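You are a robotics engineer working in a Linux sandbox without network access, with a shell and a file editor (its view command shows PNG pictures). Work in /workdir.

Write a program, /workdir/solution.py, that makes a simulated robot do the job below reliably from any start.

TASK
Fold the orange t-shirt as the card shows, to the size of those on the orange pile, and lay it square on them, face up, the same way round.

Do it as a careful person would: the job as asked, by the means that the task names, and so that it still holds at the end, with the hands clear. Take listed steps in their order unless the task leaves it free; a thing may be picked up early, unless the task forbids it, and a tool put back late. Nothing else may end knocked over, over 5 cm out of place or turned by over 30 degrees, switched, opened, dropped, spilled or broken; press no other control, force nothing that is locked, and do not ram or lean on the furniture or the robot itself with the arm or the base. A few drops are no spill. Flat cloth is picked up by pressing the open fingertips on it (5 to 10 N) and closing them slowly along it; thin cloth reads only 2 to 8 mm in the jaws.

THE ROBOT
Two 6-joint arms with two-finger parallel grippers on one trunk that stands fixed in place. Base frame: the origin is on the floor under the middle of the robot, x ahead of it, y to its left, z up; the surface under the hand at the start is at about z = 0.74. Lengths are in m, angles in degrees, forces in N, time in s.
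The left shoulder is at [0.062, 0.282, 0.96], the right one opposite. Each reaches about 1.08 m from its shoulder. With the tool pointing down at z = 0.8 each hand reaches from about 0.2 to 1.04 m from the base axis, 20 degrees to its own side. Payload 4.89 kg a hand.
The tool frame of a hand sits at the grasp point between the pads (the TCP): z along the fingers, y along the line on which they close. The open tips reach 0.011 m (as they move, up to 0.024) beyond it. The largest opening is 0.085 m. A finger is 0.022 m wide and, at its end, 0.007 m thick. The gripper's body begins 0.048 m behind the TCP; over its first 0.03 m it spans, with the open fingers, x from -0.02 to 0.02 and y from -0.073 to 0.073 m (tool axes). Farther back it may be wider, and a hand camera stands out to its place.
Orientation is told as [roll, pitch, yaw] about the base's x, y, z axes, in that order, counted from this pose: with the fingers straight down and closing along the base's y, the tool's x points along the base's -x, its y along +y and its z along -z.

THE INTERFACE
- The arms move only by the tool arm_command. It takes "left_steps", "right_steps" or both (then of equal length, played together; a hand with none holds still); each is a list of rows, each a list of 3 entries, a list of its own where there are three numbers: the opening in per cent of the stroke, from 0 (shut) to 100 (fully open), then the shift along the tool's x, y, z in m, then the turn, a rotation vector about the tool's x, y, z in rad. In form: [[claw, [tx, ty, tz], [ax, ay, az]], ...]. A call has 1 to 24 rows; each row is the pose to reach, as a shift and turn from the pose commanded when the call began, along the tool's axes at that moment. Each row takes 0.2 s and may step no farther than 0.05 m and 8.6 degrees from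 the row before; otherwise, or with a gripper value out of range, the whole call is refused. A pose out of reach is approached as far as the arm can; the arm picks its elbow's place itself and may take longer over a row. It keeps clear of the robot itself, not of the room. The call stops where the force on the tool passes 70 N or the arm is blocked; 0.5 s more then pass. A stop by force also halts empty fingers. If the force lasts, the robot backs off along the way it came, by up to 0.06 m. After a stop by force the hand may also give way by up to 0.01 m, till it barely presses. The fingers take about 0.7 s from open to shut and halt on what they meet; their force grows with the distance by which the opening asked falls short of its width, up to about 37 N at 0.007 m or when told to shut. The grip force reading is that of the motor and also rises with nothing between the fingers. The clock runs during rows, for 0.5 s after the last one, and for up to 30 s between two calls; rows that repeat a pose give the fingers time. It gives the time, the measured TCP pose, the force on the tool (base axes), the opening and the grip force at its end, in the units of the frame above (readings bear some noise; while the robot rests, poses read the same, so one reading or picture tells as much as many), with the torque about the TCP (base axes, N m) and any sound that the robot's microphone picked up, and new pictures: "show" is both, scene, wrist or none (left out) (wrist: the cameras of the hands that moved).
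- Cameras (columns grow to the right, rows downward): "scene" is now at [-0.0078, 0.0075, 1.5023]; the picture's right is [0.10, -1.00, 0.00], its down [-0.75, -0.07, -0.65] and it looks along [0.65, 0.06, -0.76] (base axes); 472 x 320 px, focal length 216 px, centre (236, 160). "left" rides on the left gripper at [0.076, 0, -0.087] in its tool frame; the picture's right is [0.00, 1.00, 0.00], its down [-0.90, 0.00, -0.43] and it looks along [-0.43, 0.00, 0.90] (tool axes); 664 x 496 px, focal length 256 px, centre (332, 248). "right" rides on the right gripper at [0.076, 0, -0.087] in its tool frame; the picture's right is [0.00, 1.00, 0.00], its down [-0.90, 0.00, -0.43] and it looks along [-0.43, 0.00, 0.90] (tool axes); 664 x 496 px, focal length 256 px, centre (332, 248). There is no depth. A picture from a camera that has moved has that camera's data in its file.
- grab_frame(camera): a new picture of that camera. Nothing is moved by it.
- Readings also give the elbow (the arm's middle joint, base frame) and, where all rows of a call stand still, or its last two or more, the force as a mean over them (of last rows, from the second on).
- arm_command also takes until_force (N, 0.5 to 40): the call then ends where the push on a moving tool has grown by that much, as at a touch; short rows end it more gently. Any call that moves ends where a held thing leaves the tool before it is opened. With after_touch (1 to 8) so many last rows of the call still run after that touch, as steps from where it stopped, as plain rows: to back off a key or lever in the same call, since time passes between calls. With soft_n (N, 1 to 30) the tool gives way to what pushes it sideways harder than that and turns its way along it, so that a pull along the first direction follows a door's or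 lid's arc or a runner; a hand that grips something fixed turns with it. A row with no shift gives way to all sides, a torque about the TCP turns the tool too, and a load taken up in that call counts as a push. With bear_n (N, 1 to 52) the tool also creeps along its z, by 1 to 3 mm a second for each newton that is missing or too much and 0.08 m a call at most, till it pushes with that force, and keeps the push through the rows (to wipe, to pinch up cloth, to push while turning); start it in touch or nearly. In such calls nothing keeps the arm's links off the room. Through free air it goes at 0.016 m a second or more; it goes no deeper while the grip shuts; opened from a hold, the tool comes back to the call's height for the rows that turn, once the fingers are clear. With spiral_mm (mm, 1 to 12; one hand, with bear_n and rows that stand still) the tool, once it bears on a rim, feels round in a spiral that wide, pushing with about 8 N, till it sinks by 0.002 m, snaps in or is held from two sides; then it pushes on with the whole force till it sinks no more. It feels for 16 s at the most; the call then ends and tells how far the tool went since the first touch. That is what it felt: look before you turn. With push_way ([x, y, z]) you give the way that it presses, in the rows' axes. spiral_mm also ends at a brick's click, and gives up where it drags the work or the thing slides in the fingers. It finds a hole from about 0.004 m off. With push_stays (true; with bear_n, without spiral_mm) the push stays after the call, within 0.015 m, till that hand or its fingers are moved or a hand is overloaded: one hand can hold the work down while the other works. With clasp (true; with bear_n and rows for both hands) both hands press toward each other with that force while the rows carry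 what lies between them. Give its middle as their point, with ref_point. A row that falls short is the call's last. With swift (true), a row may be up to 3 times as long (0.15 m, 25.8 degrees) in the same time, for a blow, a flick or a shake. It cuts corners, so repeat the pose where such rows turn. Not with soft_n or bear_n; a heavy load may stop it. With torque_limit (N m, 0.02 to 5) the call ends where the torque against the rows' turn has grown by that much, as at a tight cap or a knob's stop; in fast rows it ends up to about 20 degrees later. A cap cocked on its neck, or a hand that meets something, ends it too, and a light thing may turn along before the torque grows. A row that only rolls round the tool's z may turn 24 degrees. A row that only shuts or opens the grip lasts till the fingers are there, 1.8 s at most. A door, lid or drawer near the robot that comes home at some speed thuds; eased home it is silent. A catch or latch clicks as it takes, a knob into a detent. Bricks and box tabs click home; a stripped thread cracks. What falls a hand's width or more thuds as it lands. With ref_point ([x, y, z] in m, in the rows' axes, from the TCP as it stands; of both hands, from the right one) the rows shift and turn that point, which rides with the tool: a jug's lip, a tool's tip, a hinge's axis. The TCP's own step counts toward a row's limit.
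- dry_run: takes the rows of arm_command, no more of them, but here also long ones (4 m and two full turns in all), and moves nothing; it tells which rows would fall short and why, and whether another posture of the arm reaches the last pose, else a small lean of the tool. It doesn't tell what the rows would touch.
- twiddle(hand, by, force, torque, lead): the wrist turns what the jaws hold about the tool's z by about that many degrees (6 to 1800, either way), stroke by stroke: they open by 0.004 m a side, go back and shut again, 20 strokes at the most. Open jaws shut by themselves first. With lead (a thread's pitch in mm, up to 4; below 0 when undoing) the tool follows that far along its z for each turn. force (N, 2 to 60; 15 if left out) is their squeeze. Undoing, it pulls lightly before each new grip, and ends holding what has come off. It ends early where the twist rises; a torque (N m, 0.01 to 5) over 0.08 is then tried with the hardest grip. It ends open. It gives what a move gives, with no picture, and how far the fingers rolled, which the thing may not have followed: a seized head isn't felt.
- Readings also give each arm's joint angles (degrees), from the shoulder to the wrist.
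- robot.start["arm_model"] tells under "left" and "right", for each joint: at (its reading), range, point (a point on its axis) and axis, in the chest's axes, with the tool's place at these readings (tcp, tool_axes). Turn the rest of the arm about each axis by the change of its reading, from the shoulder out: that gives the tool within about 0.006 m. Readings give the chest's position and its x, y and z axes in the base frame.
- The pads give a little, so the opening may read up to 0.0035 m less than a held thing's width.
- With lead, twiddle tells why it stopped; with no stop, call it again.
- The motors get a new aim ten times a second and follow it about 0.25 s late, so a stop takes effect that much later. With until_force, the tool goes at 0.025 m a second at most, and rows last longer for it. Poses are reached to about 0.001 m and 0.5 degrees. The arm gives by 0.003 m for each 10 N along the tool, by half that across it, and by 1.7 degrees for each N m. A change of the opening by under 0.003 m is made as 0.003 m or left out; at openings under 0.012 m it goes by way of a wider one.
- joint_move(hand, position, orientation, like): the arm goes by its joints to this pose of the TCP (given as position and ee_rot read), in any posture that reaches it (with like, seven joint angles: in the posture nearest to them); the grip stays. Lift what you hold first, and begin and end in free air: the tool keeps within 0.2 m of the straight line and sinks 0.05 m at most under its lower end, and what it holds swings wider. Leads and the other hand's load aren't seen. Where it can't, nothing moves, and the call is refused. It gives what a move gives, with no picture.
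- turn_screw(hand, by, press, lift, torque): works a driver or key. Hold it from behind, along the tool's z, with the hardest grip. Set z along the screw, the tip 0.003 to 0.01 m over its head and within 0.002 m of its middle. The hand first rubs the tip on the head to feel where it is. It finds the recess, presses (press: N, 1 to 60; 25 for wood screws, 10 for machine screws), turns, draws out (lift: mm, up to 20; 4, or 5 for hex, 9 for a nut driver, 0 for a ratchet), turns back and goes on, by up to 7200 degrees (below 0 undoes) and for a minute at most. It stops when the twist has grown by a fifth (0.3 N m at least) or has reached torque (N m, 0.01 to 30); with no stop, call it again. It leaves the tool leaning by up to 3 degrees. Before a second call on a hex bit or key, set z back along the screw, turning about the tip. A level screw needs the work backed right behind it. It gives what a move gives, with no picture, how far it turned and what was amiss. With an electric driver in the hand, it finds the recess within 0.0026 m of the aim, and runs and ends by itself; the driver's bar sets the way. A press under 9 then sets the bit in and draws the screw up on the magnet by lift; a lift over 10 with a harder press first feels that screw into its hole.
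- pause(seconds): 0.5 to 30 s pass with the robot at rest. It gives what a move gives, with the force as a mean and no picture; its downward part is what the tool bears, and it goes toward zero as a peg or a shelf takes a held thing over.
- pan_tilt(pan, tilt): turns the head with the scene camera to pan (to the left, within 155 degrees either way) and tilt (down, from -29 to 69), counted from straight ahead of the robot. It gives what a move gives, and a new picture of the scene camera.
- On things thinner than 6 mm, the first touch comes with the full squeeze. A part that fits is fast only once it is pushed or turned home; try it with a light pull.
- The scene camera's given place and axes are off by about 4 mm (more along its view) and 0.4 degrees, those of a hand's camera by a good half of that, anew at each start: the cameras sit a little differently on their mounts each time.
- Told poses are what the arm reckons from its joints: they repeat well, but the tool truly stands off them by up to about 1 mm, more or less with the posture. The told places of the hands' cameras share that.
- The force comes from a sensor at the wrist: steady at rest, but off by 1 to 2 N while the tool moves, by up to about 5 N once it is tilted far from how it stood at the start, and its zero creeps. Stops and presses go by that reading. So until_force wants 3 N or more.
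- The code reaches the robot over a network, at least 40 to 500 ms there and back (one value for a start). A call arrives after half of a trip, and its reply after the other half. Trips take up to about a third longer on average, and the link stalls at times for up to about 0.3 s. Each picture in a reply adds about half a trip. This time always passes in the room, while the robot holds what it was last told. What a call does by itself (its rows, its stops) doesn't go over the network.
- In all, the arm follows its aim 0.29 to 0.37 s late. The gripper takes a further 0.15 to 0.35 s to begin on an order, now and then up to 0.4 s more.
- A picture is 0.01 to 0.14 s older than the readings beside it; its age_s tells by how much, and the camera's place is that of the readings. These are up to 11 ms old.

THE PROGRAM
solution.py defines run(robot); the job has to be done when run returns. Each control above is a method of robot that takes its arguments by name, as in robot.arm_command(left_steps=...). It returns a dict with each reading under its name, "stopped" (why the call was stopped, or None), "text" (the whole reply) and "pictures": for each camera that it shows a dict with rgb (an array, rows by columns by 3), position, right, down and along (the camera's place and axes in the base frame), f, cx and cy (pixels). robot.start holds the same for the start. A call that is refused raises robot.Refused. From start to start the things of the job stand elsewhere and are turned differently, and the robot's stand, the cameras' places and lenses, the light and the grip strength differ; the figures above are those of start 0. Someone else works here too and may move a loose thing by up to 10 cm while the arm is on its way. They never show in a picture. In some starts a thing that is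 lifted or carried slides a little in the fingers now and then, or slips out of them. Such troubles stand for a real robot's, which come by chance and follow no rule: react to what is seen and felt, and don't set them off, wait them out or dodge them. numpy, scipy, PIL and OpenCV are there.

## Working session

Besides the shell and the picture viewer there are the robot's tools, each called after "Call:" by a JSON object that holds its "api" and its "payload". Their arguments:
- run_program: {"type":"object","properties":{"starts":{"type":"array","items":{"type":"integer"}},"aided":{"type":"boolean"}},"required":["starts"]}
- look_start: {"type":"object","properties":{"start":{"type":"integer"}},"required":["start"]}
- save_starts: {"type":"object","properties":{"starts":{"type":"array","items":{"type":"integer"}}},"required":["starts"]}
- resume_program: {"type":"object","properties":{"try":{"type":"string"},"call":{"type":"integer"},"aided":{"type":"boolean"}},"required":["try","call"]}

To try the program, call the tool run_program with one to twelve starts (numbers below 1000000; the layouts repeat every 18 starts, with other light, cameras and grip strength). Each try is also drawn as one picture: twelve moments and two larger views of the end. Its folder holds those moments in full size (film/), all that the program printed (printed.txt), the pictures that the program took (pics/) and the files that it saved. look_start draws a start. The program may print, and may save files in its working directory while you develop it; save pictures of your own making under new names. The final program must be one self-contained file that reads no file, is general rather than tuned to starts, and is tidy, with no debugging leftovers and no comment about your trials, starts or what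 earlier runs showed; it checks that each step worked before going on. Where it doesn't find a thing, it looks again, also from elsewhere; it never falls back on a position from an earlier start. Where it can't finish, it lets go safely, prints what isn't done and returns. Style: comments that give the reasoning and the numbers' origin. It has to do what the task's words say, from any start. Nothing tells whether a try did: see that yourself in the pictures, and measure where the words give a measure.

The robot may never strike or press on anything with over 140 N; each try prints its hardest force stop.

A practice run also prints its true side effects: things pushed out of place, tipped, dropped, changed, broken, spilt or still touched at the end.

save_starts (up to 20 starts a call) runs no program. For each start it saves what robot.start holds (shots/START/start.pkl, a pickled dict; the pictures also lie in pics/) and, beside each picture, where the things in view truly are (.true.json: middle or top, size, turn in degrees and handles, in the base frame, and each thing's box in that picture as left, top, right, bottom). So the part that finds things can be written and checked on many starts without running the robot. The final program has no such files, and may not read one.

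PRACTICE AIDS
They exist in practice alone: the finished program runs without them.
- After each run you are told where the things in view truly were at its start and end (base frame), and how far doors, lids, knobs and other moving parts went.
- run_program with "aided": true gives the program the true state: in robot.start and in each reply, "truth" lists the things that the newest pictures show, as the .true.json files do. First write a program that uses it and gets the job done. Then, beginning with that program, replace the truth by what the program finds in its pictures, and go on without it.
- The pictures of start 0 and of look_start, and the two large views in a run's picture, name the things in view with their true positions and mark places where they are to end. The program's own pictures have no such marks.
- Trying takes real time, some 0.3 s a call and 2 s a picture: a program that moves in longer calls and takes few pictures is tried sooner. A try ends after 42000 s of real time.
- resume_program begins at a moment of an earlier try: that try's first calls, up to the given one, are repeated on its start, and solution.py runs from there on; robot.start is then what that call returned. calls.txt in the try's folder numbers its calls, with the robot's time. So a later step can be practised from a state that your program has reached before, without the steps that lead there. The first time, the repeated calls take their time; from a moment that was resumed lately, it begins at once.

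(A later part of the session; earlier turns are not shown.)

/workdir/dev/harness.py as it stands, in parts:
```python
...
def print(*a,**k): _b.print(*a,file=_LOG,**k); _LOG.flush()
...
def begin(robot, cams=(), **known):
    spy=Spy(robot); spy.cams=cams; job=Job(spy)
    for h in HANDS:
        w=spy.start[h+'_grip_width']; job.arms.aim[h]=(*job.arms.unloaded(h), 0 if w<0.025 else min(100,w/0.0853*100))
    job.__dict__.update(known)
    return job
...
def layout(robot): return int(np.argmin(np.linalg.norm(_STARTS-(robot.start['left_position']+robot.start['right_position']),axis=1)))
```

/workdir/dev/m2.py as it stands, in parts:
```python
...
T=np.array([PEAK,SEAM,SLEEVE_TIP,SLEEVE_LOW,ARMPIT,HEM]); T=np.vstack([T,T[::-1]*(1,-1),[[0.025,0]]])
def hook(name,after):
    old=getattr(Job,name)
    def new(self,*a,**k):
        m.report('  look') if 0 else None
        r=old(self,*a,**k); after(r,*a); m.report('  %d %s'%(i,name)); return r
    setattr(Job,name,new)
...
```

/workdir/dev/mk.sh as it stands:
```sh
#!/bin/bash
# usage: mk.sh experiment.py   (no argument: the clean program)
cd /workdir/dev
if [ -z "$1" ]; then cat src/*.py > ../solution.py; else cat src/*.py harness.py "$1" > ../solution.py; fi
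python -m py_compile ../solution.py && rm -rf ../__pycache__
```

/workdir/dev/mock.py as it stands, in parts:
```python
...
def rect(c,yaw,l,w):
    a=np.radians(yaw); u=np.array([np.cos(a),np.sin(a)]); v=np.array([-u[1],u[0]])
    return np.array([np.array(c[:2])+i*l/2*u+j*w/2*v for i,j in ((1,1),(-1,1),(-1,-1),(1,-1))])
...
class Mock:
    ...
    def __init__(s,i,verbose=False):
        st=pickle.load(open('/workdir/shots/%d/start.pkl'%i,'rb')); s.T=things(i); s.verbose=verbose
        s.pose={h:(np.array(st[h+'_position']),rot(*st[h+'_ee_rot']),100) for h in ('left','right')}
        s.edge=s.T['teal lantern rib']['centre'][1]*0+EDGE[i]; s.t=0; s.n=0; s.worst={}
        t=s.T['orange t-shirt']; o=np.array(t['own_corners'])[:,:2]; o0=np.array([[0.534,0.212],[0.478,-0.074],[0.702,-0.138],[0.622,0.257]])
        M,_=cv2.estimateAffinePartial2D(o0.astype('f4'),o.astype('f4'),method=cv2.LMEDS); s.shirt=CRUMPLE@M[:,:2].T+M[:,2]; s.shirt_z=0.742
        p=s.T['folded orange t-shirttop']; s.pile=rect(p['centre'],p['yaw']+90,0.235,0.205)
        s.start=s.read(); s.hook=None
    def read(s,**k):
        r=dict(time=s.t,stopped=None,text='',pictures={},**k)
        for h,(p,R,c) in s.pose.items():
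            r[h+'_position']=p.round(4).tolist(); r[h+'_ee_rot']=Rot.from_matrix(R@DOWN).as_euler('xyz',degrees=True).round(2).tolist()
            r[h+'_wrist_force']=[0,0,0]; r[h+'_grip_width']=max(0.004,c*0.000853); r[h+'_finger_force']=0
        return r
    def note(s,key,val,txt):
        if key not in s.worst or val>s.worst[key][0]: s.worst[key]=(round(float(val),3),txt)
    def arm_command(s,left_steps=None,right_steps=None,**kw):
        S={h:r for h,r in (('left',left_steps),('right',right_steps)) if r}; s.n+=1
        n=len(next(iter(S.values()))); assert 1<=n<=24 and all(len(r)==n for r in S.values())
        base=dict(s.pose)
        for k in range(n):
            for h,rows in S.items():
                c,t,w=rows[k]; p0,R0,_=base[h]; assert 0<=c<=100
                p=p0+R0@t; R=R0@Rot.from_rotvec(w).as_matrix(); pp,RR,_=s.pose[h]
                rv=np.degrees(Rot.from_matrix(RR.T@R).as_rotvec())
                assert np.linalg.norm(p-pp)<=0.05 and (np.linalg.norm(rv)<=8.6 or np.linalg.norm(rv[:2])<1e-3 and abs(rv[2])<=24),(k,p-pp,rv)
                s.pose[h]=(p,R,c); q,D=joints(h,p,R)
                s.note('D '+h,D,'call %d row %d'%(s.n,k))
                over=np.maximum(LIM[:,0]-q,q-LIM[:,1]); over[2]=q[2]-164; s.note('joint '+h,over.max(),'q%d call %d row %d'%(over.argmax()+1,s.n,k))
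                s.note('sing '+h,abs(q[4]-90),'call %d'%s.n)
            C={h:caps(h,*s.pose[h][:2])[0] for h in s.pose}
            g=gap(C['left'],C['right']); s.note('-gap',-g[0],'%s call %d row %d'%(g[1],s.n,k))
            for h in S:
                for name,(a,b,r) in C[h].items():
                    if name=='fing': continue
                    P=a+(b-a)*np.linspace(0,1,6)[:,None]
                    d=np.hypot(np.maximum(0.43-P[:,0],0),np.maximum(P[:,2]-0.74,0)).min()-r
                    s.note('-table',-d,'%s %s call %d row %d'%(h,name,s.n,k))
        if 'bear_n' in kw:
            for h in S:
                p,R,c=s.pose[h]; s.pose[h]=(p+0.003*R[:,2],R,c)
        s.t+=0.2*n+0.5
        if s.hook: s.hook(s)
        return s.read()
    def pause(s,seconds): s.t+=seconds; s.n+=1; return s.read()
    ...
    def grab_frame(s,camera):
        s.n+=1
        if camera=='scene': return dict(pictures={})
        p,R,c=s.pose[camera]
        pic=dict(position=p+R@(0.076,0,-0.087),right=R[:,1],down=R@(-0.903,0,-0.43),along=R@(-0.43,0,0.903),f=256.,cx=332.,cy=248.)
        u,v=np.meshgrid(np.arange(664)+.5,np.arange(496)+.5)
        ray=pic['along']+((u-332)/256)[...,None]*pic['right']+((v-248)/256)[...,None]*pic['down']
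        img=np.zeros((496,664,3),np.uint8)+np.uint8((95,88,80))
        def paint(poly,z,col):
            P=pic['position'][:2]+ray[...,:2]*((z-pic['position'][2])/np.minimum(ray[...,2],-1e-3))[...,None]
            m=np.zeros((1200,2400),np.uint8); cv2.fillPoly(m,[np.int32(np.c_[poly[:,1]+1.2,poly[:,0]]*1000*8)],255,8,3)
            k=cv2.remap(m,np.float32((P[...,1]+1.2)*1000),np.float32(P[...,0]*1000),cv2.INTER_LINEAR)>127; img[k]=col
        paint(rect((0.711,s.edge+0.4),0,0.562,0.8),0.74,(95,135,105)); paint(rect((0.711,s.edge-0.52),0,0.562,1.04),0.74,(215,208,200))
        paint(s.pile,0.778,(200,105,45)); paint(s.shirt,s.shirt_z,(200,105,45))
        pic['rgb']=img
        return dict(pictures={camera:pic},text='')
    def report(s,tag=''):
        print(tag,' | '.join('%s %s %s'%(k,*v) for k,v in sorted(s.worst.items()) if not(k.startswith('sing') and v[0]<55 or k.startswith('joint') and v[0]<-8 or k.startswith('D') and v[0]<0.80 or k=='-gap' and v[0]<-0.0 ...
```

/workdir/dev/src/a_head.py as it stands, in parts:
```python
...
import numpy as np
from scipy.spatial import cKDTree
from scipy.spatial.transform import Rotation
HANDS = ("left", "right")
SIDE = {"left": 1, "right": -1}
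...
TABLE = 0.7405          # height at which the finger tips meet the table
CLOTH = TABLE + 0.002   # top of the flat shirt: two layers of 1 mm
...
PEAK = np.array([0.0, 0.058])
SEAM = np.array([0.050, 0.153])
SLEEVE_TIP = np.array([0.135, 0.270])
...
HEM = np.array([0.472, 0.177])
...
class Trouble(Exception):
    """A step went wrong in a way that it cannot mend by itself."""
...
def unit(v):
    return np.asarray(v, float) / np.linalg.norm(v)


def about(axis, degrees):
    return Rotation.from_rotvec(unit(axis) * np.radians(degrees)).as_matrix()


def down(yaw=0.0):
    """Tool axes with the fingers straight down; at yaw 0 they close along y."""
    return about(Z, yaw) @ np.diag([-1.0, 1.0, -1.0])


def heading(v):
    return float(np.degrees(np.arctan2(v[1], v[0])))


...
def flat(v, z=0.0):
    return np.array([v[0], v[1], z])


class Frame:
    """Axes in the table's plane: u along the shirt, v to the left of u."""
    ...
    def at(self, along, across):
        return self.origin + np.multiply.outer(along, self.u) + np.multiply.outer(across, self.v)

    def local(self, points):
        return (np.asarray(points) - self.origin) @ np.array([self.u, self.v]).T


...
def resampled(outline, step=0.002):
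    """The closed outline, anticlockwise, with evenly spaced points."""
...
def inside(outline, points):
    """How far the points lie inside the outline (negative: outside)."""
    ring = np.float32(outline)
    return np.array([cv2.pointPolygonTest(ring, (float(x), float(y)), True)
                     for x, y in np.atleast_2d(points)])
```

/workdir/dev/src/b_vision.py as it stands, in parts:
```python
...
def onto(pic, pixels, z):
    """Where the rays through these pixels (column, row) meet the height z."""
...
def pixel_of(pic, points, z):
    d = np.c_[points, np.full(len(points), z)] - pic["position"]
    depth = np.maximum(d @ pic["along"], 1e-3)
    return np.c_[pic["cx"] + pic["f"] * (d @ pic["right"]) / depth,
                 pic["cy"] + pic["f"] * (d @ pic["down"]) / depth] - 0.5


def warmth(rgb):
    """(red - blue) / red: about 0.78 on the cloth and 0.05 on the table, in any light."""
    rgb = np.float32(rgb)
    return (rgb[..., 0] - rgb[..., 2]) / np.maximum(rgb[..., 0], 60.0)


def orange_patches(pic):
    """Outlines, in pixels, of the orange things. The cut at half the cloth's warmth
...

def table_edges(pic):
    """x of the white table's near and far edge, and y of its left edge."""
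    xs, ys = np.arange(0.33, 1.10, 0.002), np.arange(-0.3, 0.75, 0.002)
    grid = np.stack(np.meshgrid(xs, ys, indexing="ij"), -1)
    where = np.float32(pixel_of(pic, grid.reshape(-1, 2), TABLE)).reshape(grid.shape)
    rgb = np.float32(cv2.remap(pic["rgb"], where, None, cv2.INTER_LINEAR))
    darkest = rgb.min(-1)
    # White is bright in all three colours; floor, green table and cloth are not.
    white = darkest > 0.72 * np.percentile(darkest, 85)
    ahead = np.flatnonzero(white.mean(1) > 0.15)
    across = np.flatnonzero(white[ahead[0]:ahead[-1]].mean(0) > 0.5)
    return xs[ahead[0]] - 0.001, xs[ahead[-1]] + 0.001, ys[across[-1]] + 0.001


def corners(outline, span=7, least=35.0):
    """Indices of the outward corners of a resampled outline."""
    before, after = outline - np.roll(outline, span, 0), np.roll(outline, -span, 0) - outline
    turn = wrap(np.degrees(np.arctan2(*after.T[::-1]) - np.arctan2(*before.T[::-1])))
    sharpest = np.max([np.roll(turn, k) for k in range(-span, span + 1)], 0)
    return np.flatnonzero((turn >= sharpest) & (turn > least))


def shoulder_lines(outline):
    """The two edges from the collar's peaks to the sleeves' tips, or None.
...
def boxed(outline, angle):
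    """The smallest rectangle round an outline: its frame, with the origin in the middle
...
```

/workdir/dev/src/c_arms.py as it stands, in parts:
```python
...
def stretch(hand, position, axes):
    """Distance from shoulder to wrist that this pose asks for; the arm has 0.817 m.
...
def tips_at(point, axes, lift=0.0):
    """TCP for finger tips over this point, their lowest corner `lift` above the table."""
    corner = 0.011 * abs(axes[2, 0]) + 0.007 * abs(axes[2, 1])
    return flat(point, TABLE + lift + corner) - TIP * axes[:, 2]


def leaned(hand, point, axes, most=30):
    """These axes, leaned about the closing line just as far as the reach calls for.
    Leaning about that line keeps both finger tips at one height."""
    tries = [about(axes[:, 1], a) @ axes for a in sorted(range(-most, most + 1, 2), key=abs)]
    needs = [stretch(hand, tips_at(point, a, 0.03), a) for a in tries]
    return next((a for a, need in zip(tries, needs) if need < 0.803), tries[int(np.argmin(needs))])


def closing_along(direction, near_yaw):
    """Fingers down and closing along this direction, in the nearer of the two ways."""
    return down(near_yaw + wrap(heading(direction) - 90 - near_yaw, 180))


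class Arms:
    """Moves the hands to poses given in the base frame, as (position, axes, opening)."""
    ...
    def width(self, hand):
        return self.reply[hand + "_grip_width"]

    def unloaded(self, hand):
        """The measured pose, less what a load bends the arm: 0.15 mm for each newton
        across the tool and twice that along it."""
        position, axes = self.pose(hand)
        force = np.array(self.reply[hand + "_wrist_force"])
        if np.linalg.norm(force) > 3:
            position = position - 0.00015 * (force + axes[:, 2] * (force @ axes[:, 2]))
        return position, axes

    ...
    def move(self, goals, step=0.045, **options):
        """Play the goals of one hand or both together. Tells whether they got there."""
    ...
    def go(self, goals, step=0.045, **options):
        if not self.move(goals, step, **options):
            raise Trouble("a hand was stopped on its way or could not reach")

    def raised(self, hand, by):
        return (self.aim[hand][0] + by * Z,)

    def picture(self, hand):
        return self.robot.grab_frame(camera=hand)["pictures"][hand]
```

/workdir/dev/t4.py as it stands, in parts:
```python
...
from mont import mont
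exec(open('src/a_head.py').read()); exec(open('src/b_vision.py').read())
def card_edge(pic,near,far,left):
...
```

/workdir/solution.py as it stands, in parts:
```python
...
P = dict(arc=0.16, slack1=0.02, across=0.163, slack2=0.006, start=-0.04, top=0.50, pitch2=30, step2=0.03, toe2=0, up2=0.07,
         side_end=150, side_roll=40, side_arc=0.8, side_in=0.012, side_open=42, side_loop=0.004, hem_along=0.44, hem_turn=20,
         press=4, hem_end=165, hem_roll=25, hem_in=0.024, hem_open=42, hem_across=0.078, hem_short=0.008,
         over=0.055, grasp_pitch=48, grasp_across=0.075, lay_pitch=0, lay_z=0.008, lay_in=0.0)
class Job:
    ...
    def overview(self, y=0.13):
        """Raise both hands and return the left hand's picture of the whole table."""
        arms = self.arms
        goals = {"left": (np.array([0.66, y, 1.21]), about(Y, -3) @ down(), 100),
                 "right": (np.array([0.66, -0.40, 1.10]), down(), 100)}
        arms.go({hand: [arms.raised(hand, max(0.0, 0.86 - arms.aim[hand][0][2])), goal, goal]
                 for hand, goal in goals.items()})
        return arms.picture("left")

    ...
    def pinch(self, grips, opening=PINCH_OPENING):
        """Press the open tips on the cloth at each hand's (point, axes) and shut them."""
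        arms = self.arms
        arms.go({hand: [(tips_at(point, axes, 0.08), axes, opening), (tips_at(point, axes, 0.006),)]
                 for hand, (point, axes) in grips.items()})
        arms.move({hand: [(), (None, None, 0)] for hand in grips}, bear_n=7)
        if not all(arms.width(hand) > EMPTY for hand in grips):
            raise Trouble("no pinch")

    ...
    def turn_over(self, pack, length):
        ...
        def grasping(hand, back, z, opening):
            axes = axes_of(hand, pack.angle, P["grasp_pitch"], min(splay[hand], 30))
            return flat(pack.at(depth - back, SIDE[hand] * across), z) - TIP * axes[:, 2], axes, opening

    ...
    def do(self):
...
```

View /workdir/dev/out/a.png

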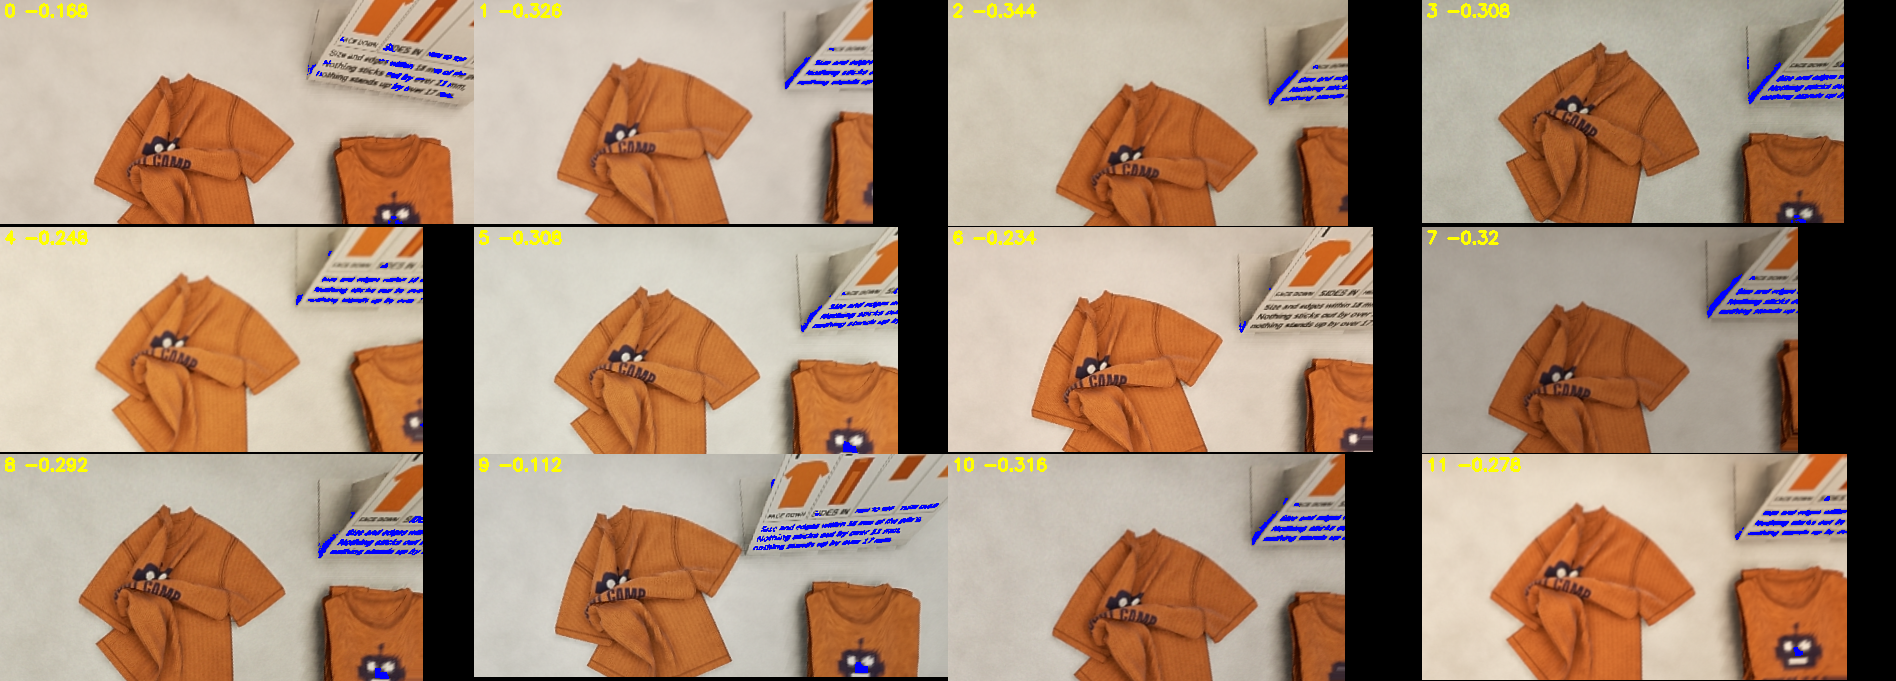

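```bash
cd /workdir/dev; cp src/d_job.py d_job_018.py; python - <<'E'
import re
s=open('src/b_vision.py').read()
old=s[s.index('def table_edges'):s.index('def corners')]
new='''def from_above(pic, xs, ys):
    """The picture as a map of the table's plane: the grid's points and their colours."""
    grid = np.stack(np.meshgrid(xs, ys, indexing="ij"), -1)
    where = np.float32(pixel_of(pic, grid.reshape(-1, 2), TABLE)).reshape(grid.shape)
    return grid, np.float32(cv2.remap(pic["rgb"], where, None, cv2.INTER_LINEAR))


def table_edges(pic):
    """x of the white table's near and far edge, and y of its left edge."""
    xs, ys = np.arange(0.33, 1.10, 0.002), np.arange(-0.3, 0.75, 0.002)
    darkest = from_above(pic, xs, ys)[1].min(-1)
    # White is bright in all three colours; floor, green table and cloth are not.
    white = darkest > 0.72 * np.percentile(darkest, 85)
    ahead = np.flatnonzero(white.mean(1) > 0.15)
    across = np.flatnonzero(white[ahead[0]:ahead[-1]].mean(0) > 0.5)
    return xs[ahead[0]] - 0.001, xs[ahead[-1]] + 0.001, ys[across[-1]] + 0.001


def card_edge(pic, near, far, left):
    """y of the card's left edge. Its paper is as white as the table, so it is found by
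    its lettering: dark strokes, close together, that are not on or beside a shirt."""
    grid, rgb = from_above(pic, np.arange(near + 0.1, far - 0.015, 0.002), np.arange(-0.55, left - 0.05, 0.002))
    gray = rgb.mean(-1)
    cloth = cv2.dilate(np.uint8(binary_fill_holes(warmth(rgb) > 0.42)), np.ones((21, 21)))
    ink = (gray < 0.75 * cv2.morphologyEx(gray, cv2.MORPH_CLOSE, np.ones((9, 9)))) & (cloth == 0)
    letters = grid[ink & (cv2.blur(np.float32(ink), (9, 9)) > 0.15)]
    # The letters begin up to 0.02 m from the edge.
    return letters[:, 1].max() + 0.02 if len(letters) else -0.55


'''
s=s.replace(old,new); open('src/b_vision.py','w').write(s)
s=open('src/a_head.py').read()
s=s.replace('from scipy.spatial import cKDTree','from scipy.ndimage import binary_fill_holes\nfrom scipy.spatial import cKDTree'); open('src/a_head.py','w').write(s)
E
cat > src/d_job.py <<'E'
# ----------------------------------------------------------------- the job

ASKEW = 21.0
EMPTY = 0.0008
P = dict(arc=0.225, slack1=0.025, open1=36, drag=0.07,
         across=0.160, in2=0.004, open2=30, slack2=0.004, start=0.0, top=0.38, pitch2=25, step2=0.03,
         side_yaw=0, side_in=0.0, side_open=30, side_roll=35, side_lean=0, side_short=0.025, side_low=0.018, side_sweep=0.03, side_arc=0.75,
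         tip_in=0.012, tip_yaw=0, hem_along=0.448,
         press=4, hem_yaw=0, hem_roll=35, hem_in=0.006, hem_open=36, hem_across=0.075, hem_short=0.025, hem_low=0.03, hem_sweep=0.03,
         over=0.055, grasp_pitch=38, grasp_across=0.075, lay_pitch=0, lay_z=0.008, lay_in=0.0)


class Job:
    def __init__(self, robot):
        self.arms = Arms(robot)
        self.pile = None

    # ---- looking

    def overview(self, y=0.13):
        """Raise both hands and return the left hand's picture of the whole table."""
        arms = self.arms
        goals = {"left": (np.array([0.66, y, 1.21]), about(Y, -3) @ down(), 100),
                 "right": (np.array([0.66, -0.40, 1.10]), down(), 100)}
        arms.go({hand: [arms.raised(hand, max(0.0, 0.99 - arms.aim[hand][0][2])), goal, goal]
                 for hand, goal in goals.items()})
        return arms.picture("left")

    def patches_on_table(self, pic):
        outlines = [(onto(pic, patch, CLOTH), patch) for patch in orange_patches(pic)]
        return [patch for outline, patch in outlines
                if outline[:, 0].min() < self.far - 0.05 and outline[:, 1].min() < self.left - 0.05]

    def shirt_in(self, pic, z=CLOTH):
        outlines = [onto(pic, patch, z) for patch in self.patches_on_table(pic)]
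        outlines = [o for o in outlines if self.pile is None or inside(o, self.pile.at(0.12, 0))[0] < 0]
        return resampled(max(outlines, key=area))

    def find_pile(self, shirt):
        pic = self.arms.picture("right")
        outlines = [onto(pic, patch, 0.765) for patch in self.patches_on_table(pic)]
        pile = max((o for o in outlines if inside(shirt, o.mean(0))[0] < -0.05), key=area)
        self.pile, self.length, self.width = boxed(pile, 0)
        self.pile_left = pile[:, 1].max()

    def survey(self):
        pic = self.overview()
        self.near, self.far, self.left = table_edges(pic)
        self.card = card_edge(pic, self.near, self.far, self.left)
        shirt = self.shirt_in(pic)
        self.find_pile(shirt)
        self.place = Frame((self.near + 0.033, max(self.pile_left + 0.235, self.card + 0.13, min(self.left - 0.33, 0.02))), ASKEW)
        return shirt

    # ---- cloth handling

    def press(self, force):
        arms = self.arms
        for _ in range(4):
            arms.move({hand: [(), (), ()] for hand in HANDS}, bear_n=force)
            if all(arms.force(hand)[2] > 0.6 * force for hand in HANDS):
                return
        raise Trouble("no touch")

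    def pinch(self, grips, opening, lift=0.004):
        """Press the open tips on the cloth at each hand's (point, axes) and shut them."""
        arms = self.arms
        arms.go({hand: [(tips_at(point, axes, 0.24), axes, opening), (tips_at(point, axes, 0.03),), (tips_at(point, axes, lift),)]
                 for hand, (point, axes) in grips.items()})
        self.press(7)
        arms.move({hand: [(None, None, 0)] for hand in grips}, bear_n=7)
        if not all(arms.width(hand) > EMPTY for hand in grips):
            raise Trouble("no pinch")

    def fold(self, grips, line, way, roll, short, low, sweep, arc, opening, lift=0.004):
        arms = self.arms
        self.pinch({hand: grip[:2] for hand, grip in grips.items()}, opening, lift)
        hinge, goals, away = np.cross(Z, flat(way)), {}, {}
        for hand, (point, axes, upright) in grips.items():
            radius = (line - point) @ way
            travel = 2 * radius - short
            rolled = [about(hinge, a) @ about(flat(way), b) @ upright for a in range(roll, -1, -5) for b in (0, 8, -8, 16, -16)]
            last = next((a for a in rolled if stretch(hand, tips_at(point + way * travel, a, 0.05), a) < 0.80), axes)
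            turn = Rotation.from_matrix(last @ axes.T).as_rotvec()
            goals[hand] = []
            for t in np.linspace(0, 1, 9)[1:]:
                turned = Rotation.from_rotvec(turn * t).as_matrix() @ axes
                height = arc * travel / 2 * np.sin(np.pi * t) + low * t
                goals[hand].append((tips_at(point + way * travel * (1 - np.cos(np.pi * t)) / 2, turned, height), turned))
            end = goals[hand][-1][0]
            away[hand] = [(end + flat(sweep * way),), (end + flat((sweep + 0.01) * way, 0.04),)]
        arms.go(goals, step=0.03)
        arms.go({hand: [(None, None, 35)] for hand in HANDS})
        arms.go(away, step=0.02)

    def slide(self, now, goal, spots):
        arms = self.arms

        def pose(hand, t, lift):
            frame = Frame(now.origin + t * (goal.origin - now.origin), now.angle + t * (goal.angle - now.angle))
            along, across, yaw = spots[hand]
            axes = down(frame.angle + yaw)
            return tips_at(frame.at(along, across), axes, lift), axes, 30

        arms.go({hand: [pose(hand, 0, 0.24), pose(hand, 0, 0.012)] for hand in HANDS})
        self.press(P["press"])
        lifts = {hand: arms.aim[hand][0][2] - pose(hand, 0, 0)[0][2] for hand in HANDS}
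        arms.move({hand: [pose(hand, t, lifts[hand]) for t in (1 / 3, 2 / 3, 1)] for hand in HANDS}, step=0.015, bear_n=P["press"])
        arms.go({hand: [arms.raised(hand, 0.05)] for hand in HANDS}, step=0.025)

    # ---- step 1

    def face_down(self, shirt):
        arms = self.arms
        lines = dict(zip(("right", "left"), shoulder_lines(shirt)))
        grips = {}
        for hand, line in lines.items():
            k = len(line) - 1 - int((0.258 - P["arc"]) / 0.002)
            along = unit(line[k + 8] - line[k - 16])
            inward = SIDE[hand] * np.array([-along[1], along[0]])
            point = line[k] + 0.006 * inward
            grips[hand] = point, leaned(hand, point, closing_along(along, 20 * SIDE[hand]))
        self.pinch(grips, P["open1"])
        held = np.array([np.interp(P["arc"], [0, 0.107, 0.252], c) for c in zip(PEAK, SEAM, SLEEVE_TIP)]) + (0.005, -P["slack1"])
        hang = HEM[0] - held[0] + 0.03
        frame = Frame(self.place.origin - (P["drag"], 0.3 * P["drag"]), ASKEW)

        def holding(hand, along, height, pitch):
            axes = about(Z, frame.angle) @ about(Y, -pitch) @ down(15 * SIDE[hand])
            return flat(frame.at(along, SIDE[hand] * held[1]), TABLE + height) - 0.015 * axes[:, 2], axes

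        arms.go({hand: [arms.raised(hand, 0.05), holding(hand, 0.30, 0.27, 35),
                        holding(hand, 0.50, hang + 0.04, 60), (), (), ()] for hand in HANDS})
        arms.go({hand: [holding(hand, 0.50, hang - 0.02, 60), holding(hand, held[0] + 0.14, 0.15, 45),
                        holding(hand, held[0] + 0.03, 0.05, 35), holding(hand, held[0], 0.025, 30)]
                 for hand in HANDS}, step=0.035)
        arms.go({hand: [(None, None, 40)] for hand in HANDS})
        arms.go({hand: [holding(hand, held[0] - 0.02, 0.07, 25), holding(hand, held[0], 0.14, 15)] for hand in HANDS})
        return frame

    def spread(self, now):
        arms, frame = self.arms, self.place
        held, across, top, pitch = HEM[0] - P["in2"], P["across"], P["top"], P["pitch2"]
        crease = 0.12
        grips = {}
        for hand in HANDS:
            point = now.at(held, SIDE[hand] * across)
            grips[hand] = point, leaned(hand, point, down(now.angle))
        self.pinch(grips, P["open2"])

        def holding(hand, frame, along, height, pitch=None):
            point = frame.at(along, SIDE[hand] * (across - P["slack2"]))
            axes = down(frame.angle)
            axes = leaned(hand, point, axes) if pitch is None else about(flat(frame.v), -pitch) @ axes
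            return tips_at(point, axes, height), axes

        arms.go({hand: [holding(hand, now, held - 0.02, 0.06), holding(hand, now, crease + 0.20, 0.24, pitch),
                        holding(hand, now, crease + P["start"], top, pitch), (), (), ()] for hand in HANDS})
        arms.go({hand: [holding(hand, now, crease + 0.14, top - 0.05, pitch), holding(hand, frame, 0.34, 0.14, 28),
                        holding(hand, frame, held - 0.04, 0.035), holding(hand, frame, held, 0.010)] for hand in HANDS}, step=P["step2"])
        arms.go({hand: [(None, None, 40)] for hand in HANDS})
        arms.go({hand: [arms.raised(hand, 0.05)] for hand in HANDS}, step=0.025)
        return frame

    # ---- step 2

    def side_in(self, frame, shirt, side):
        edge = frame.local(shirt) * (1, side)
        sleeve = edge[(edge[:, 0] < 0.26) & (edge[:, 1] > 0.12)]
        for across in np.arange(sleeve[:, 1].max() - P["side_in"], 0.13, -0.001):
            chord = sleeve[sleeve[:, 1] > across - 0.011, 0]
            if np.ptp(chord) > 0.02 + 2 * P["tip_in"]:
                break
        cuff = frame.at((chord.min() + chord.max()) / 2, side * across)
        band = edge[(abs(edge[:, 0] - P["hem_along"]) < 0.015) & (edge[:, 1] > 0)]
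        hem = frame.at(P["hem_along"], side * (np.median(band[:, 1]) - P["side_in"]))
        grips = {}
        for hand, point in (("right", cuff), ("left", hem)):
            turn = 20 if (hand, side) == ("left", -1) else 0
            upright = down(frame.angle - 90 * side + turn) if not P["side_yaw"] else down(frame.angle)
            lean = about(flat(frame.u), -side * P["side_lean"]) if (hand, side) != ("left", -1) else np.eye(3)
            grips[hand] = point, leaned(hand, point, lean @ upright), upright
        self.fold(grips, frame.at(0, side * self.width / 2), -side * frame.v,
                  P["side_roll"], P["side_short"], P["side_low"], P["side_sweep"], P["side_arc"], P["side_open"])

    # ---- step 3

    def square_up(self, strip):
        start = np.array([self.near + 0.012, max(0.0, self.pile_left + 0.15)])
        goal = Frame(start, heading((0.46, max(0.0, self.card + 0.17 - start[1]))))
        self.slide(strip, goal, {"right": (0.07, -0.06, 0), "left": (0.37, 0.05, 0)})
        return goal

    def hem_to_top(self, strip, length):
        grips = {}
        for hand in HANDS:
            point = strip.at(length - P["hem_in"], SIDE[hand] * P["hem_across"])
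            upright = about(flat(strip.u), -8 * SIDE[hand]) @ down(strip.angle - P["hem_yaw"] * SIDE[hand])
            grips[hand] = point, leaned(hand, point, upright) if not P["hem_yaw"] else upright, upright
        self.fold(grips, strip.at(length / 2, 0), -strip.u, P["hem_roll"], P["hem_short"], P["hem_low"], P["hem_sweep"], 0.75, P["hem_open"], 0.008)

    # ---- step 4

    def to_edge(self, pack):
        goal = Frame((self.near - P["over"], -0.008), 0)
        self.slide(pack, goal, {hand: (0.15, 0.078 * SIDE[hand], -90 * SIDE[hand]) for hand in HANDS})
        return goal

E
sed -n '/    def turn_over/,$p' d_job_018.py | sed 's/min(splay\[hand\], 30)/min(splay[hand], 20)/g' >> src/d_job.py
python - <<'E'
s=open('/workdir/dev/src/c_arms.py').read()
s=s.replace('''    def unloaded(self, hand):''','''    def force(self, hand):
        return np.array(self.reply[hand + "_wrist_force"])

    def unloaded(self, hand):''').replace('''force = np.array(self.reply[hand + "_wrist_force"])
        if''','''force = self.force(hand)
        if''')
open('/workdir/dev/src/c_arms.py','w').write(s)
s=open('/workdir/dev/mock.py').read()
s=s.replace("r[h+'_wrist_force']=[0,0,0]","r[h+'_wrist_force']=[0,0,k.get('F',0)]")
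s=s.replace("""        if s.hook: s.hook(s)
        return s.read()""","""        if s.hook: s.hook(s)
        return s.read(F=kw.get('bear_n',0))""")
s=s.replace("p+0.003*R[:,2]","p+0.001*R[:,2]")
s=s.replace("        s.start=s.read(); s.hook=None","""        c=s.T.get('folding card') or dict(centre=[0.87,{7:-0.48,9:-0.26,10:-0.476,11:-0.44,8:-0.45}.get(i,p['centre'][1]+0.03)],yaw=-90)
        s.card=c; a=np.radians(c['yaw']+90); s.cu=np.array([np.cos(a),np.sin(a),0]); s.cv=np.array([-np.sin(a),np.cos(a),0])
        s.cardpts=np.array([np.r_[c['centre'][:2],0.74]+s.cu*t*0.079+s.cv*w+(0,0,0.205*(1-abs(t))) for t in np.linspace(-1,1,31) for w in np.linspace(-.16,.16,23)])
        from scipy.spatial import cKDTree; s.ctree=cKDTree(s.cardpts)
        s.start=s.read(); s.hook=None""")
s=s.replace("""                    if name=='fing': continue
                    P=a+(b-a)*np.linspace(0,1,6)[:,None]
""","""                    P=a+(b-a)*np.linspace(0,1,12)[:,None]
                    s.note('-card',r-s.ctree.query(P)[0].min(),'%s %s call %d row %d'%(h,name,s.n,k))
                    s.note('-lantern',r-np.hypot(np.maximum(s.edge+0.085-P[:,1],0),np.maximum(P[:,2]-0.885,0))[P[:,0]>0.42].min(initial=9),'%s %s call %d row %d'%(h,name,s.n,k))
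                    if name=='fing': continue
""")
s=s.replace("or k=='-table' and v[0]<-0.025","or k in('-table','-card','-lantern') and v[0]<-0.025").replace("k=='-gap' and v[0]<-0.07","k=='-gap' and v[0]<-0.05")
s=s.replace("        pic['rgb']=img","""        for t in np.arange(-0.14,0.15,0.012): paint(rect(np.r_[s.card['centre'][:2],0]-0.06*s.cu+t*s.cv,0,0.02,0.005),0.74,(40,40,40))
        pic['rgb']=img""")
open('/workdir/dev/mock.py','w').write(s)
E
cat > e5.py <<'E'
V={}
def run(robot):
    P.update(V.get(layout(robot),{}))
    job=begin(robot)
    try: job.do()
    except Exception as e:
        import traceback; print(traceback.format_exc()); _b.print('ERR',repr(e))
E
time python m2.py e5.py 0 2 7 9
```

```text
  0 spread D right 0.84 call 13 row 10
  0 side_in D left 0.835 call 22 row 16 | D right 0.822 call 20 row 3
  0 side_in -gap -0.028 elbow-w2 call 30 row 16 | D left 0.806 call 35 row 4 | D right 0.803 call 30 row 16
  0 square_up D left 0.841 call 36 row 3
  0 hem_to_top D left 0.835 call 44 row 9 | D right 0.848 call 44 row 9
  2 spread D right 0.843 call 13 row 10
  2 side_in D left 0.841 call 22 row 16 | D right 0.824 call 20 row 3
  2 side_in -gap -0.032 elbow-w2 call 30 row 16 | -lantern 0.006 left cam call 30 row 22 | D left 0.812 call 35 row 4
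  2 square_up D left 0.847 call 36 row 3
  2 hem_to_top D left 0.84 call 44 row 9 | D right 0.84 call 44 row 9
  7 spread D right 0.842 call 13 row 9
  7 side_in D left 0.835 call 22 row 16 | D right 0.829 call 20 row 3
  7 side_in -gap -0.048 elbow-w2 call 30 row 15 | -lantern 0.006 left cam call 32 row 0 | D left 0.803 call 35 row 4
  7 square_up D left 0.835 call 36 row 3
  7 hem_to_top D left 0.84 call 44 row 9 | D right 0.84 call 44 row 9
  9 face_down -card 0.005 right jaw call 6 row 0
  9 spread -card -0.001 right w1 call 18 row 0 | D right 0.844 call 13 row 11
  9 side_in D left 0.84 call 22 row 16 | D right 0.827 call 20 row 3
  9 side_in -gap -0.024 elbow-w2 call 30 row 16 | D left 0.801 call 35 row 4 | D right 0.81 call 30 row 16
  9 square_up D left 0.836 call 36 row 3
  9 hem_to_top -card -0.017 right jaw call 47 row 5 | D right 0.844 call 44 row 10
real	0m28.585s
user	0m29.652s
sys	0m1.539s
```

```bash
cd /workdir/dev; python - <<'E'
s=open('src/d_job.py').read()
s=s.replace('''        arms.go({hand: [arms.raised(hand, max(0.0, 0.99 - arms.aim[hand][0][2])), goal, goal]
                 for hand, goal in goals.items()})''','''        arms.go({hand: [(aloft(arms.aim[hand][0]),), goal, goal] for hand, goal in goals.items()})''')
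s=s.replace('''class Job:''','''def aloft(position):
    """The point over or short of this one from which a hand can cross the card and the pile."""
    return np.array([min(position[0], 0.70), position[1], max(position[2], 0.96)])


class Job:''')
s=s.replace('''[(tips_at(point, axes, 0.24), axes, opening), (tips_at(point, axes, 0.03),), (tips_at(point, axes, lift),)]''','''[(aloft(tips_at(point, axes)), axes, opening), (tips_at(point, axes, 0.05),), (tips_at(point, axes, lift),)]''')
s=s.replace('''[pose(hand, 0, 0.24), pose(hand, 0, 0.012)]''','''[(aloft(pose(hand, 0, 0)[0]), *pose(hand, 0, 0)[1:]), pose(hand, 0, 0.07), pose(hand, 0, 0.012)]''')
s=s.replace('''            grips[hand] = point, leaned(hand, point, closing_along(along, 20 * SIDE[hand]))
''','''            axes = closing_along(along, 20 * SIDE[hand])
            grips[hand] = point, leaned(hand, point, about(axes[:, 1], -16) @ axes)
''')
s=s.replace("self.card + 0.13","self.card + 0.15")
s=s.replace('''            upright = down(frame.angle - 90 * side + turn) if''','''            upright = down(frame.angle + (90 if hand == "left" else -90 * side) + turn) if''')
s=s.replace('''            axes = down(frame.angle + yaw)
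            return tips_at(frame.at(along, across), axes, lift), axes, 30''','''            axes = down(frame.angle + yaw)
            axes = about(axes[:, 1], lean) @ axes
            return tips_at(frame.at(along, across), axes, lift), axes, 30''').replace("along, across, yaw = spots","along, across, yaw, lean = spots")
s=s.replace('(0.07, -0.06, 0), "left": (0.37, 0.05, 0)','(0.07, -0.06, 0, 0), "left": (0.37, 0.05, 0, 0)').replace("-90 * SIDE[hand]) for hand in HANDS})\n        return goal","-90 * SIDE[hand], 0) for hand in HANDS})\n        return goal")
open('src/d_job.py','w').write(s)
E
time python m2.py e5.py 0 2 7 9
```

```text
  0 spread D right 0.803 call 17 row 18
  0 side_in D left 0.804 call 22 row 23
  0 side_in -gap 0.047 w2-w2 call 29 row 5 | D left 0.805 call 36 row 4
  0 square_up -gap -0.05 w2-cam call 37 row 4
  0 hem_to_top -gap -0.05 jaw-jaw call 45 row 10
  2 spread D right 0.801 call 16 row 1
  2 side_in D left 0.803 call 22 row 23
  2 side_in -gap 0.042 w2-w2 call 29 row 5 | D left 0.812 call 36 row 4
  2 hem_to_top -gap -0.05 jaw-jaw call 45 row 7
  2 turn_over D left 0.8 call 65 row 0
  7 spread D right 0.8 call 17 row 18
  7 side_in D left 0.801 call 22 row 23
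  7 side_in -gap 0.032 w2-w2 call 29 row 5 | D left 0.803 call 36 row 4
  7 square_up -gap -0.028 w2-cam call 37 row 4
  7 hem_to_top -gap -0.05 jaw-jaw call 45 row 7
  9 face_down -card -0.014 right jaw call 6 row 0
  9 spread -card -0.003 right w1 call 17 row 20 | D right 0.804 call 16 row 1
  9 side_in D left 0.802 call 22 row 23
  9 side_in -gap 0.05 w2-w2 call 29 row 5 | D left 0.827 call 37 row 4 | D right 0.811 call 31 row 17
  9 hem_to_top -card -0.017 right jaw call 49 row 5 | D right 0.804 call 46 row 15
real	0m27.703s
user	0m28.817s
sys	0m1.449s
```

```bash
cd /workdir/dev; python - <<'E'
s=open('src/d_job.py').read()
s=s.replace('''def aloft(position):
    """The point over or short of this one from which a hand can cross the card and the pile."""
    return np.array([min(position[0], 0.70), position[1], max(position[2], 0.96)])''','''def aloft(hand, position):
    """The point over or short of this one from which a hand can cross the card and the pile."""
    most, least = (0.70, 0.96) if hand == "right" else (0.86, 0.90)
    return np.array([min(position[0], most), position[1], max(position[2], least)])''')
s=s.replace("aloft(arms.aim","aloft(hand, arms.aim").replace("aloft(tips_at","aloft(hand, tips_at").replace("aloft(pose","aloft(hand, pose")
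s=s.replace("tips_at(point + way * travel, a, 0.05), a) < 0.80","tips_at(point + way * (travel + sweep), a, 0.06), a) < 0.803")
open('src/d_job.py','w').write(s)
E
cat > e5.py <<'E'
V={0:{},
1:dict(top=0.36,start=-0.04,side_in=-0.004,hem_in=0.003),
2:dict(top=0.40,side_in=0.004,side_sweep=0.0,hem_sweep=0.0),
3:dict(top=0.33,start=-0.10,side_yaw=1,side_in=0.014,side_open=24,hem_yaw=90,hem_in=0.02,hem_open=30),
4:dict(top=0.42,start=0.0,drag=0.05,side_yaw=1,side_in=0.008,side_open=30,hem_yaw=90,hem_in=0.014,hem_open=36,hem_roll=25),
5:dict(top=0.38,start=0.04,side_lean=25,side_roll=40,side_in=-0.002),
6:dict(top=0.38,start=-0.06,side_open=20,open2=22,hem_open=26),
7:dict(top=0.40,start=-0.06,slack1=0.04,side_low=0.035,side_short=0.03,hem_low=0.045),
8:dict(top=0.36,start=0.0,drag=0.09,side_low=0.010,side_sweep=0.045,hem_low=0.02,hem_sweep=0.04),
9:dict(top=0.40,start=-0.03,side_in=0.002,side_open=42,lay_pitch=-15),
10:dict(top=0.44,start=-0.03,side_lean=25,side_roll=40,side_in=0.002,side_open=24),
11:dict(top=0.34,start=-0.06,side_roll=15,hem_roll=15,lay_pitch=-15)}
def run(robot):
    P.update(V.get(layout(robot),{}))
    job=begin(robot)
    try: job.do()
    except Exception as e:
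        import traceback; print(traceback.format_exc()); _b.print('ERR',repr(e))
E
time (python m2.py e5.py 0 1 2 3 4 5 > out/m1.txt & python m2.py e5.py 6 7 8 9 10 11 > out/m2.txt; wait); cat out/m1.txt out/m2.txt | grep -v -E '^ *[0-9]+ [a-z_]+ (D (left|right) 0\.80[0-9]? call [0-9]+ row [0-9]+( \| )?)+$'
```

```text
  0 side_in -gap -0.027 elbow-w2 call 30 row 16 | D left 0.805 call 35 row 4
  0 hem_to_top -gap -0.05 jaw-jaw call 44 row 14
  1 side_in -gap -0.033 elbow-w2 call 30 row 16
  1 hem_to_top -gap -0.05 jaw-jaw call 44 row 14
  2 side_in D left 0.8 call 22 row 20
  2 side_in -gap -0.029 elbow-w2 call 30 row 16
  2 hem_to_top -gap -0.05 jaw-jaw call 44 row 14
  2 turn_over D left 0.8 call 64 row 0
  3 side_in -gap -0.022 elbow-w2 call 30 row 16
  4 side_in D left 0.8 call 22 row 12
  4 side_in -gap -0.025 elbow-w2 call 30 row 16 | D left 0.804 call 35 row 4
  5 side_in -lantern -0.024 left w1 call 27 row 1 | D left 0.802 call 22 row 20
  5 side_in -gap -0.012 elbow-w2 call 30 row 16 | D right 0.836 call 30 row 16
  5 hem_to_top -gap -0.05 jaw-jaw call 46 row 0
  6 side_in -gap -0.03 elbow-w2 call 30 row 16 | D left 0.81 call 35 row 4
  6 square_up D left 0.81 call 36 row 3
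  6 hem_to_top -card -0.024 right w1 call 46 row 0 | -gap -0.05 jaw-jaw call 44 row 14
  7 spread D right 0.8 call 17 row 20
  7 side_in -gap -0.045 elbow-w2 call 30 row 15 | D left 0.801 call 35 row 4
  7 hem_to_top -gap -0.05 jaw-jaw call 44 row 14
  8 side_in -gap -0.029 elbow-w2 call 30 row 16
  8 hem_to_top -card -0.025 right w1 call 46 row 0 | -gap -0.05 jaw-jaw call 44 row 14
  9 face_down -card -0.014 right jaw call 6 row 0
  9 spread -card -0.003 right w1 call 17 row 21 | D right 0.804 call 16 row 1
  9 side_in -gap -0.018 elbow-w2 call 30 row 17 | D right 0.811 call 30 row 17
  9 hem_to_top -card -0.017 right jaw call 47 row 5 | D right 0.804 call 44 row 15
  10 side_in -lantern -0.016 left w1 call 25 row 15 | D left 0.802 call 22 row 20
  10 side_in -gap -0.012 elbow-w2 call 30 row 16 | -lantern 0.011 left w3 call 30 row 22 | D right 0.832 call 30 row 16
  10 hem_to_top -gap -0.05 jaw-jaw call 46 row 0
  11 side_in -gap -0.029 elbow-w2 call 30 row 16
  11 hem_to_top -gap -0.05 jaw-jaw call 44 row 14
  11 turn_over D left 0.8 call 64 row 7
  11 end D left 0.8 call 65 row 0
real	0m45.559s
user	1m24.227s
sys	0m2.299s
```

```bash
cd /workdir/dev; python - <<'E'
s=open('e5.py').read()
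s=s.replace("5:dict(top=0.38,start=0.04,side_lean=25,side_roll=40,side_in=-0.002)","5:dict(top=0.38,start=0.04,side_roll=45,side_in=-0.002,side_low=0.025,side_sweep=0.0)")
s=s.replace("side_lean=25,side_roll=40,side_in=0.002,side_open=24","side_yaw=1,side_in=0.018,side_open=30,side_low=0.012,side_sweep=0.045,hem_yaw=90,hem_in=0.022,hem_low=0.02,hem_sweep=0.04,hem_roll=25")
open('e5.py','w').write(s)
E
python m2.py e5.py 5 10 | grep -v -E '^ *[0-9]+ [a-z_]+ (D (left|right) 0\.80[0-9]? call [0-9]+ row [0-9]+( \| )?)+$'; ./mk.sh e5.py
```

```text
  5 side_in -lantern -0.017 left w1 call 27 row 0 | D left 0.802 call 22 row 20
  5 side_in -gap -0.03 elbow-w2 call 30 row 16
  5 hem_to_top -gap -0.05 jaw-jaw call 44 row 14
  10 side_in -lantern -0.025 left w1 call 27 row 1 | D left 0.8 call 22 row 12
  10 side_in -gap -0.025 elbow-w2 call 30 row 16
  10 turn_over D left 0.8 call 65 row 2
```

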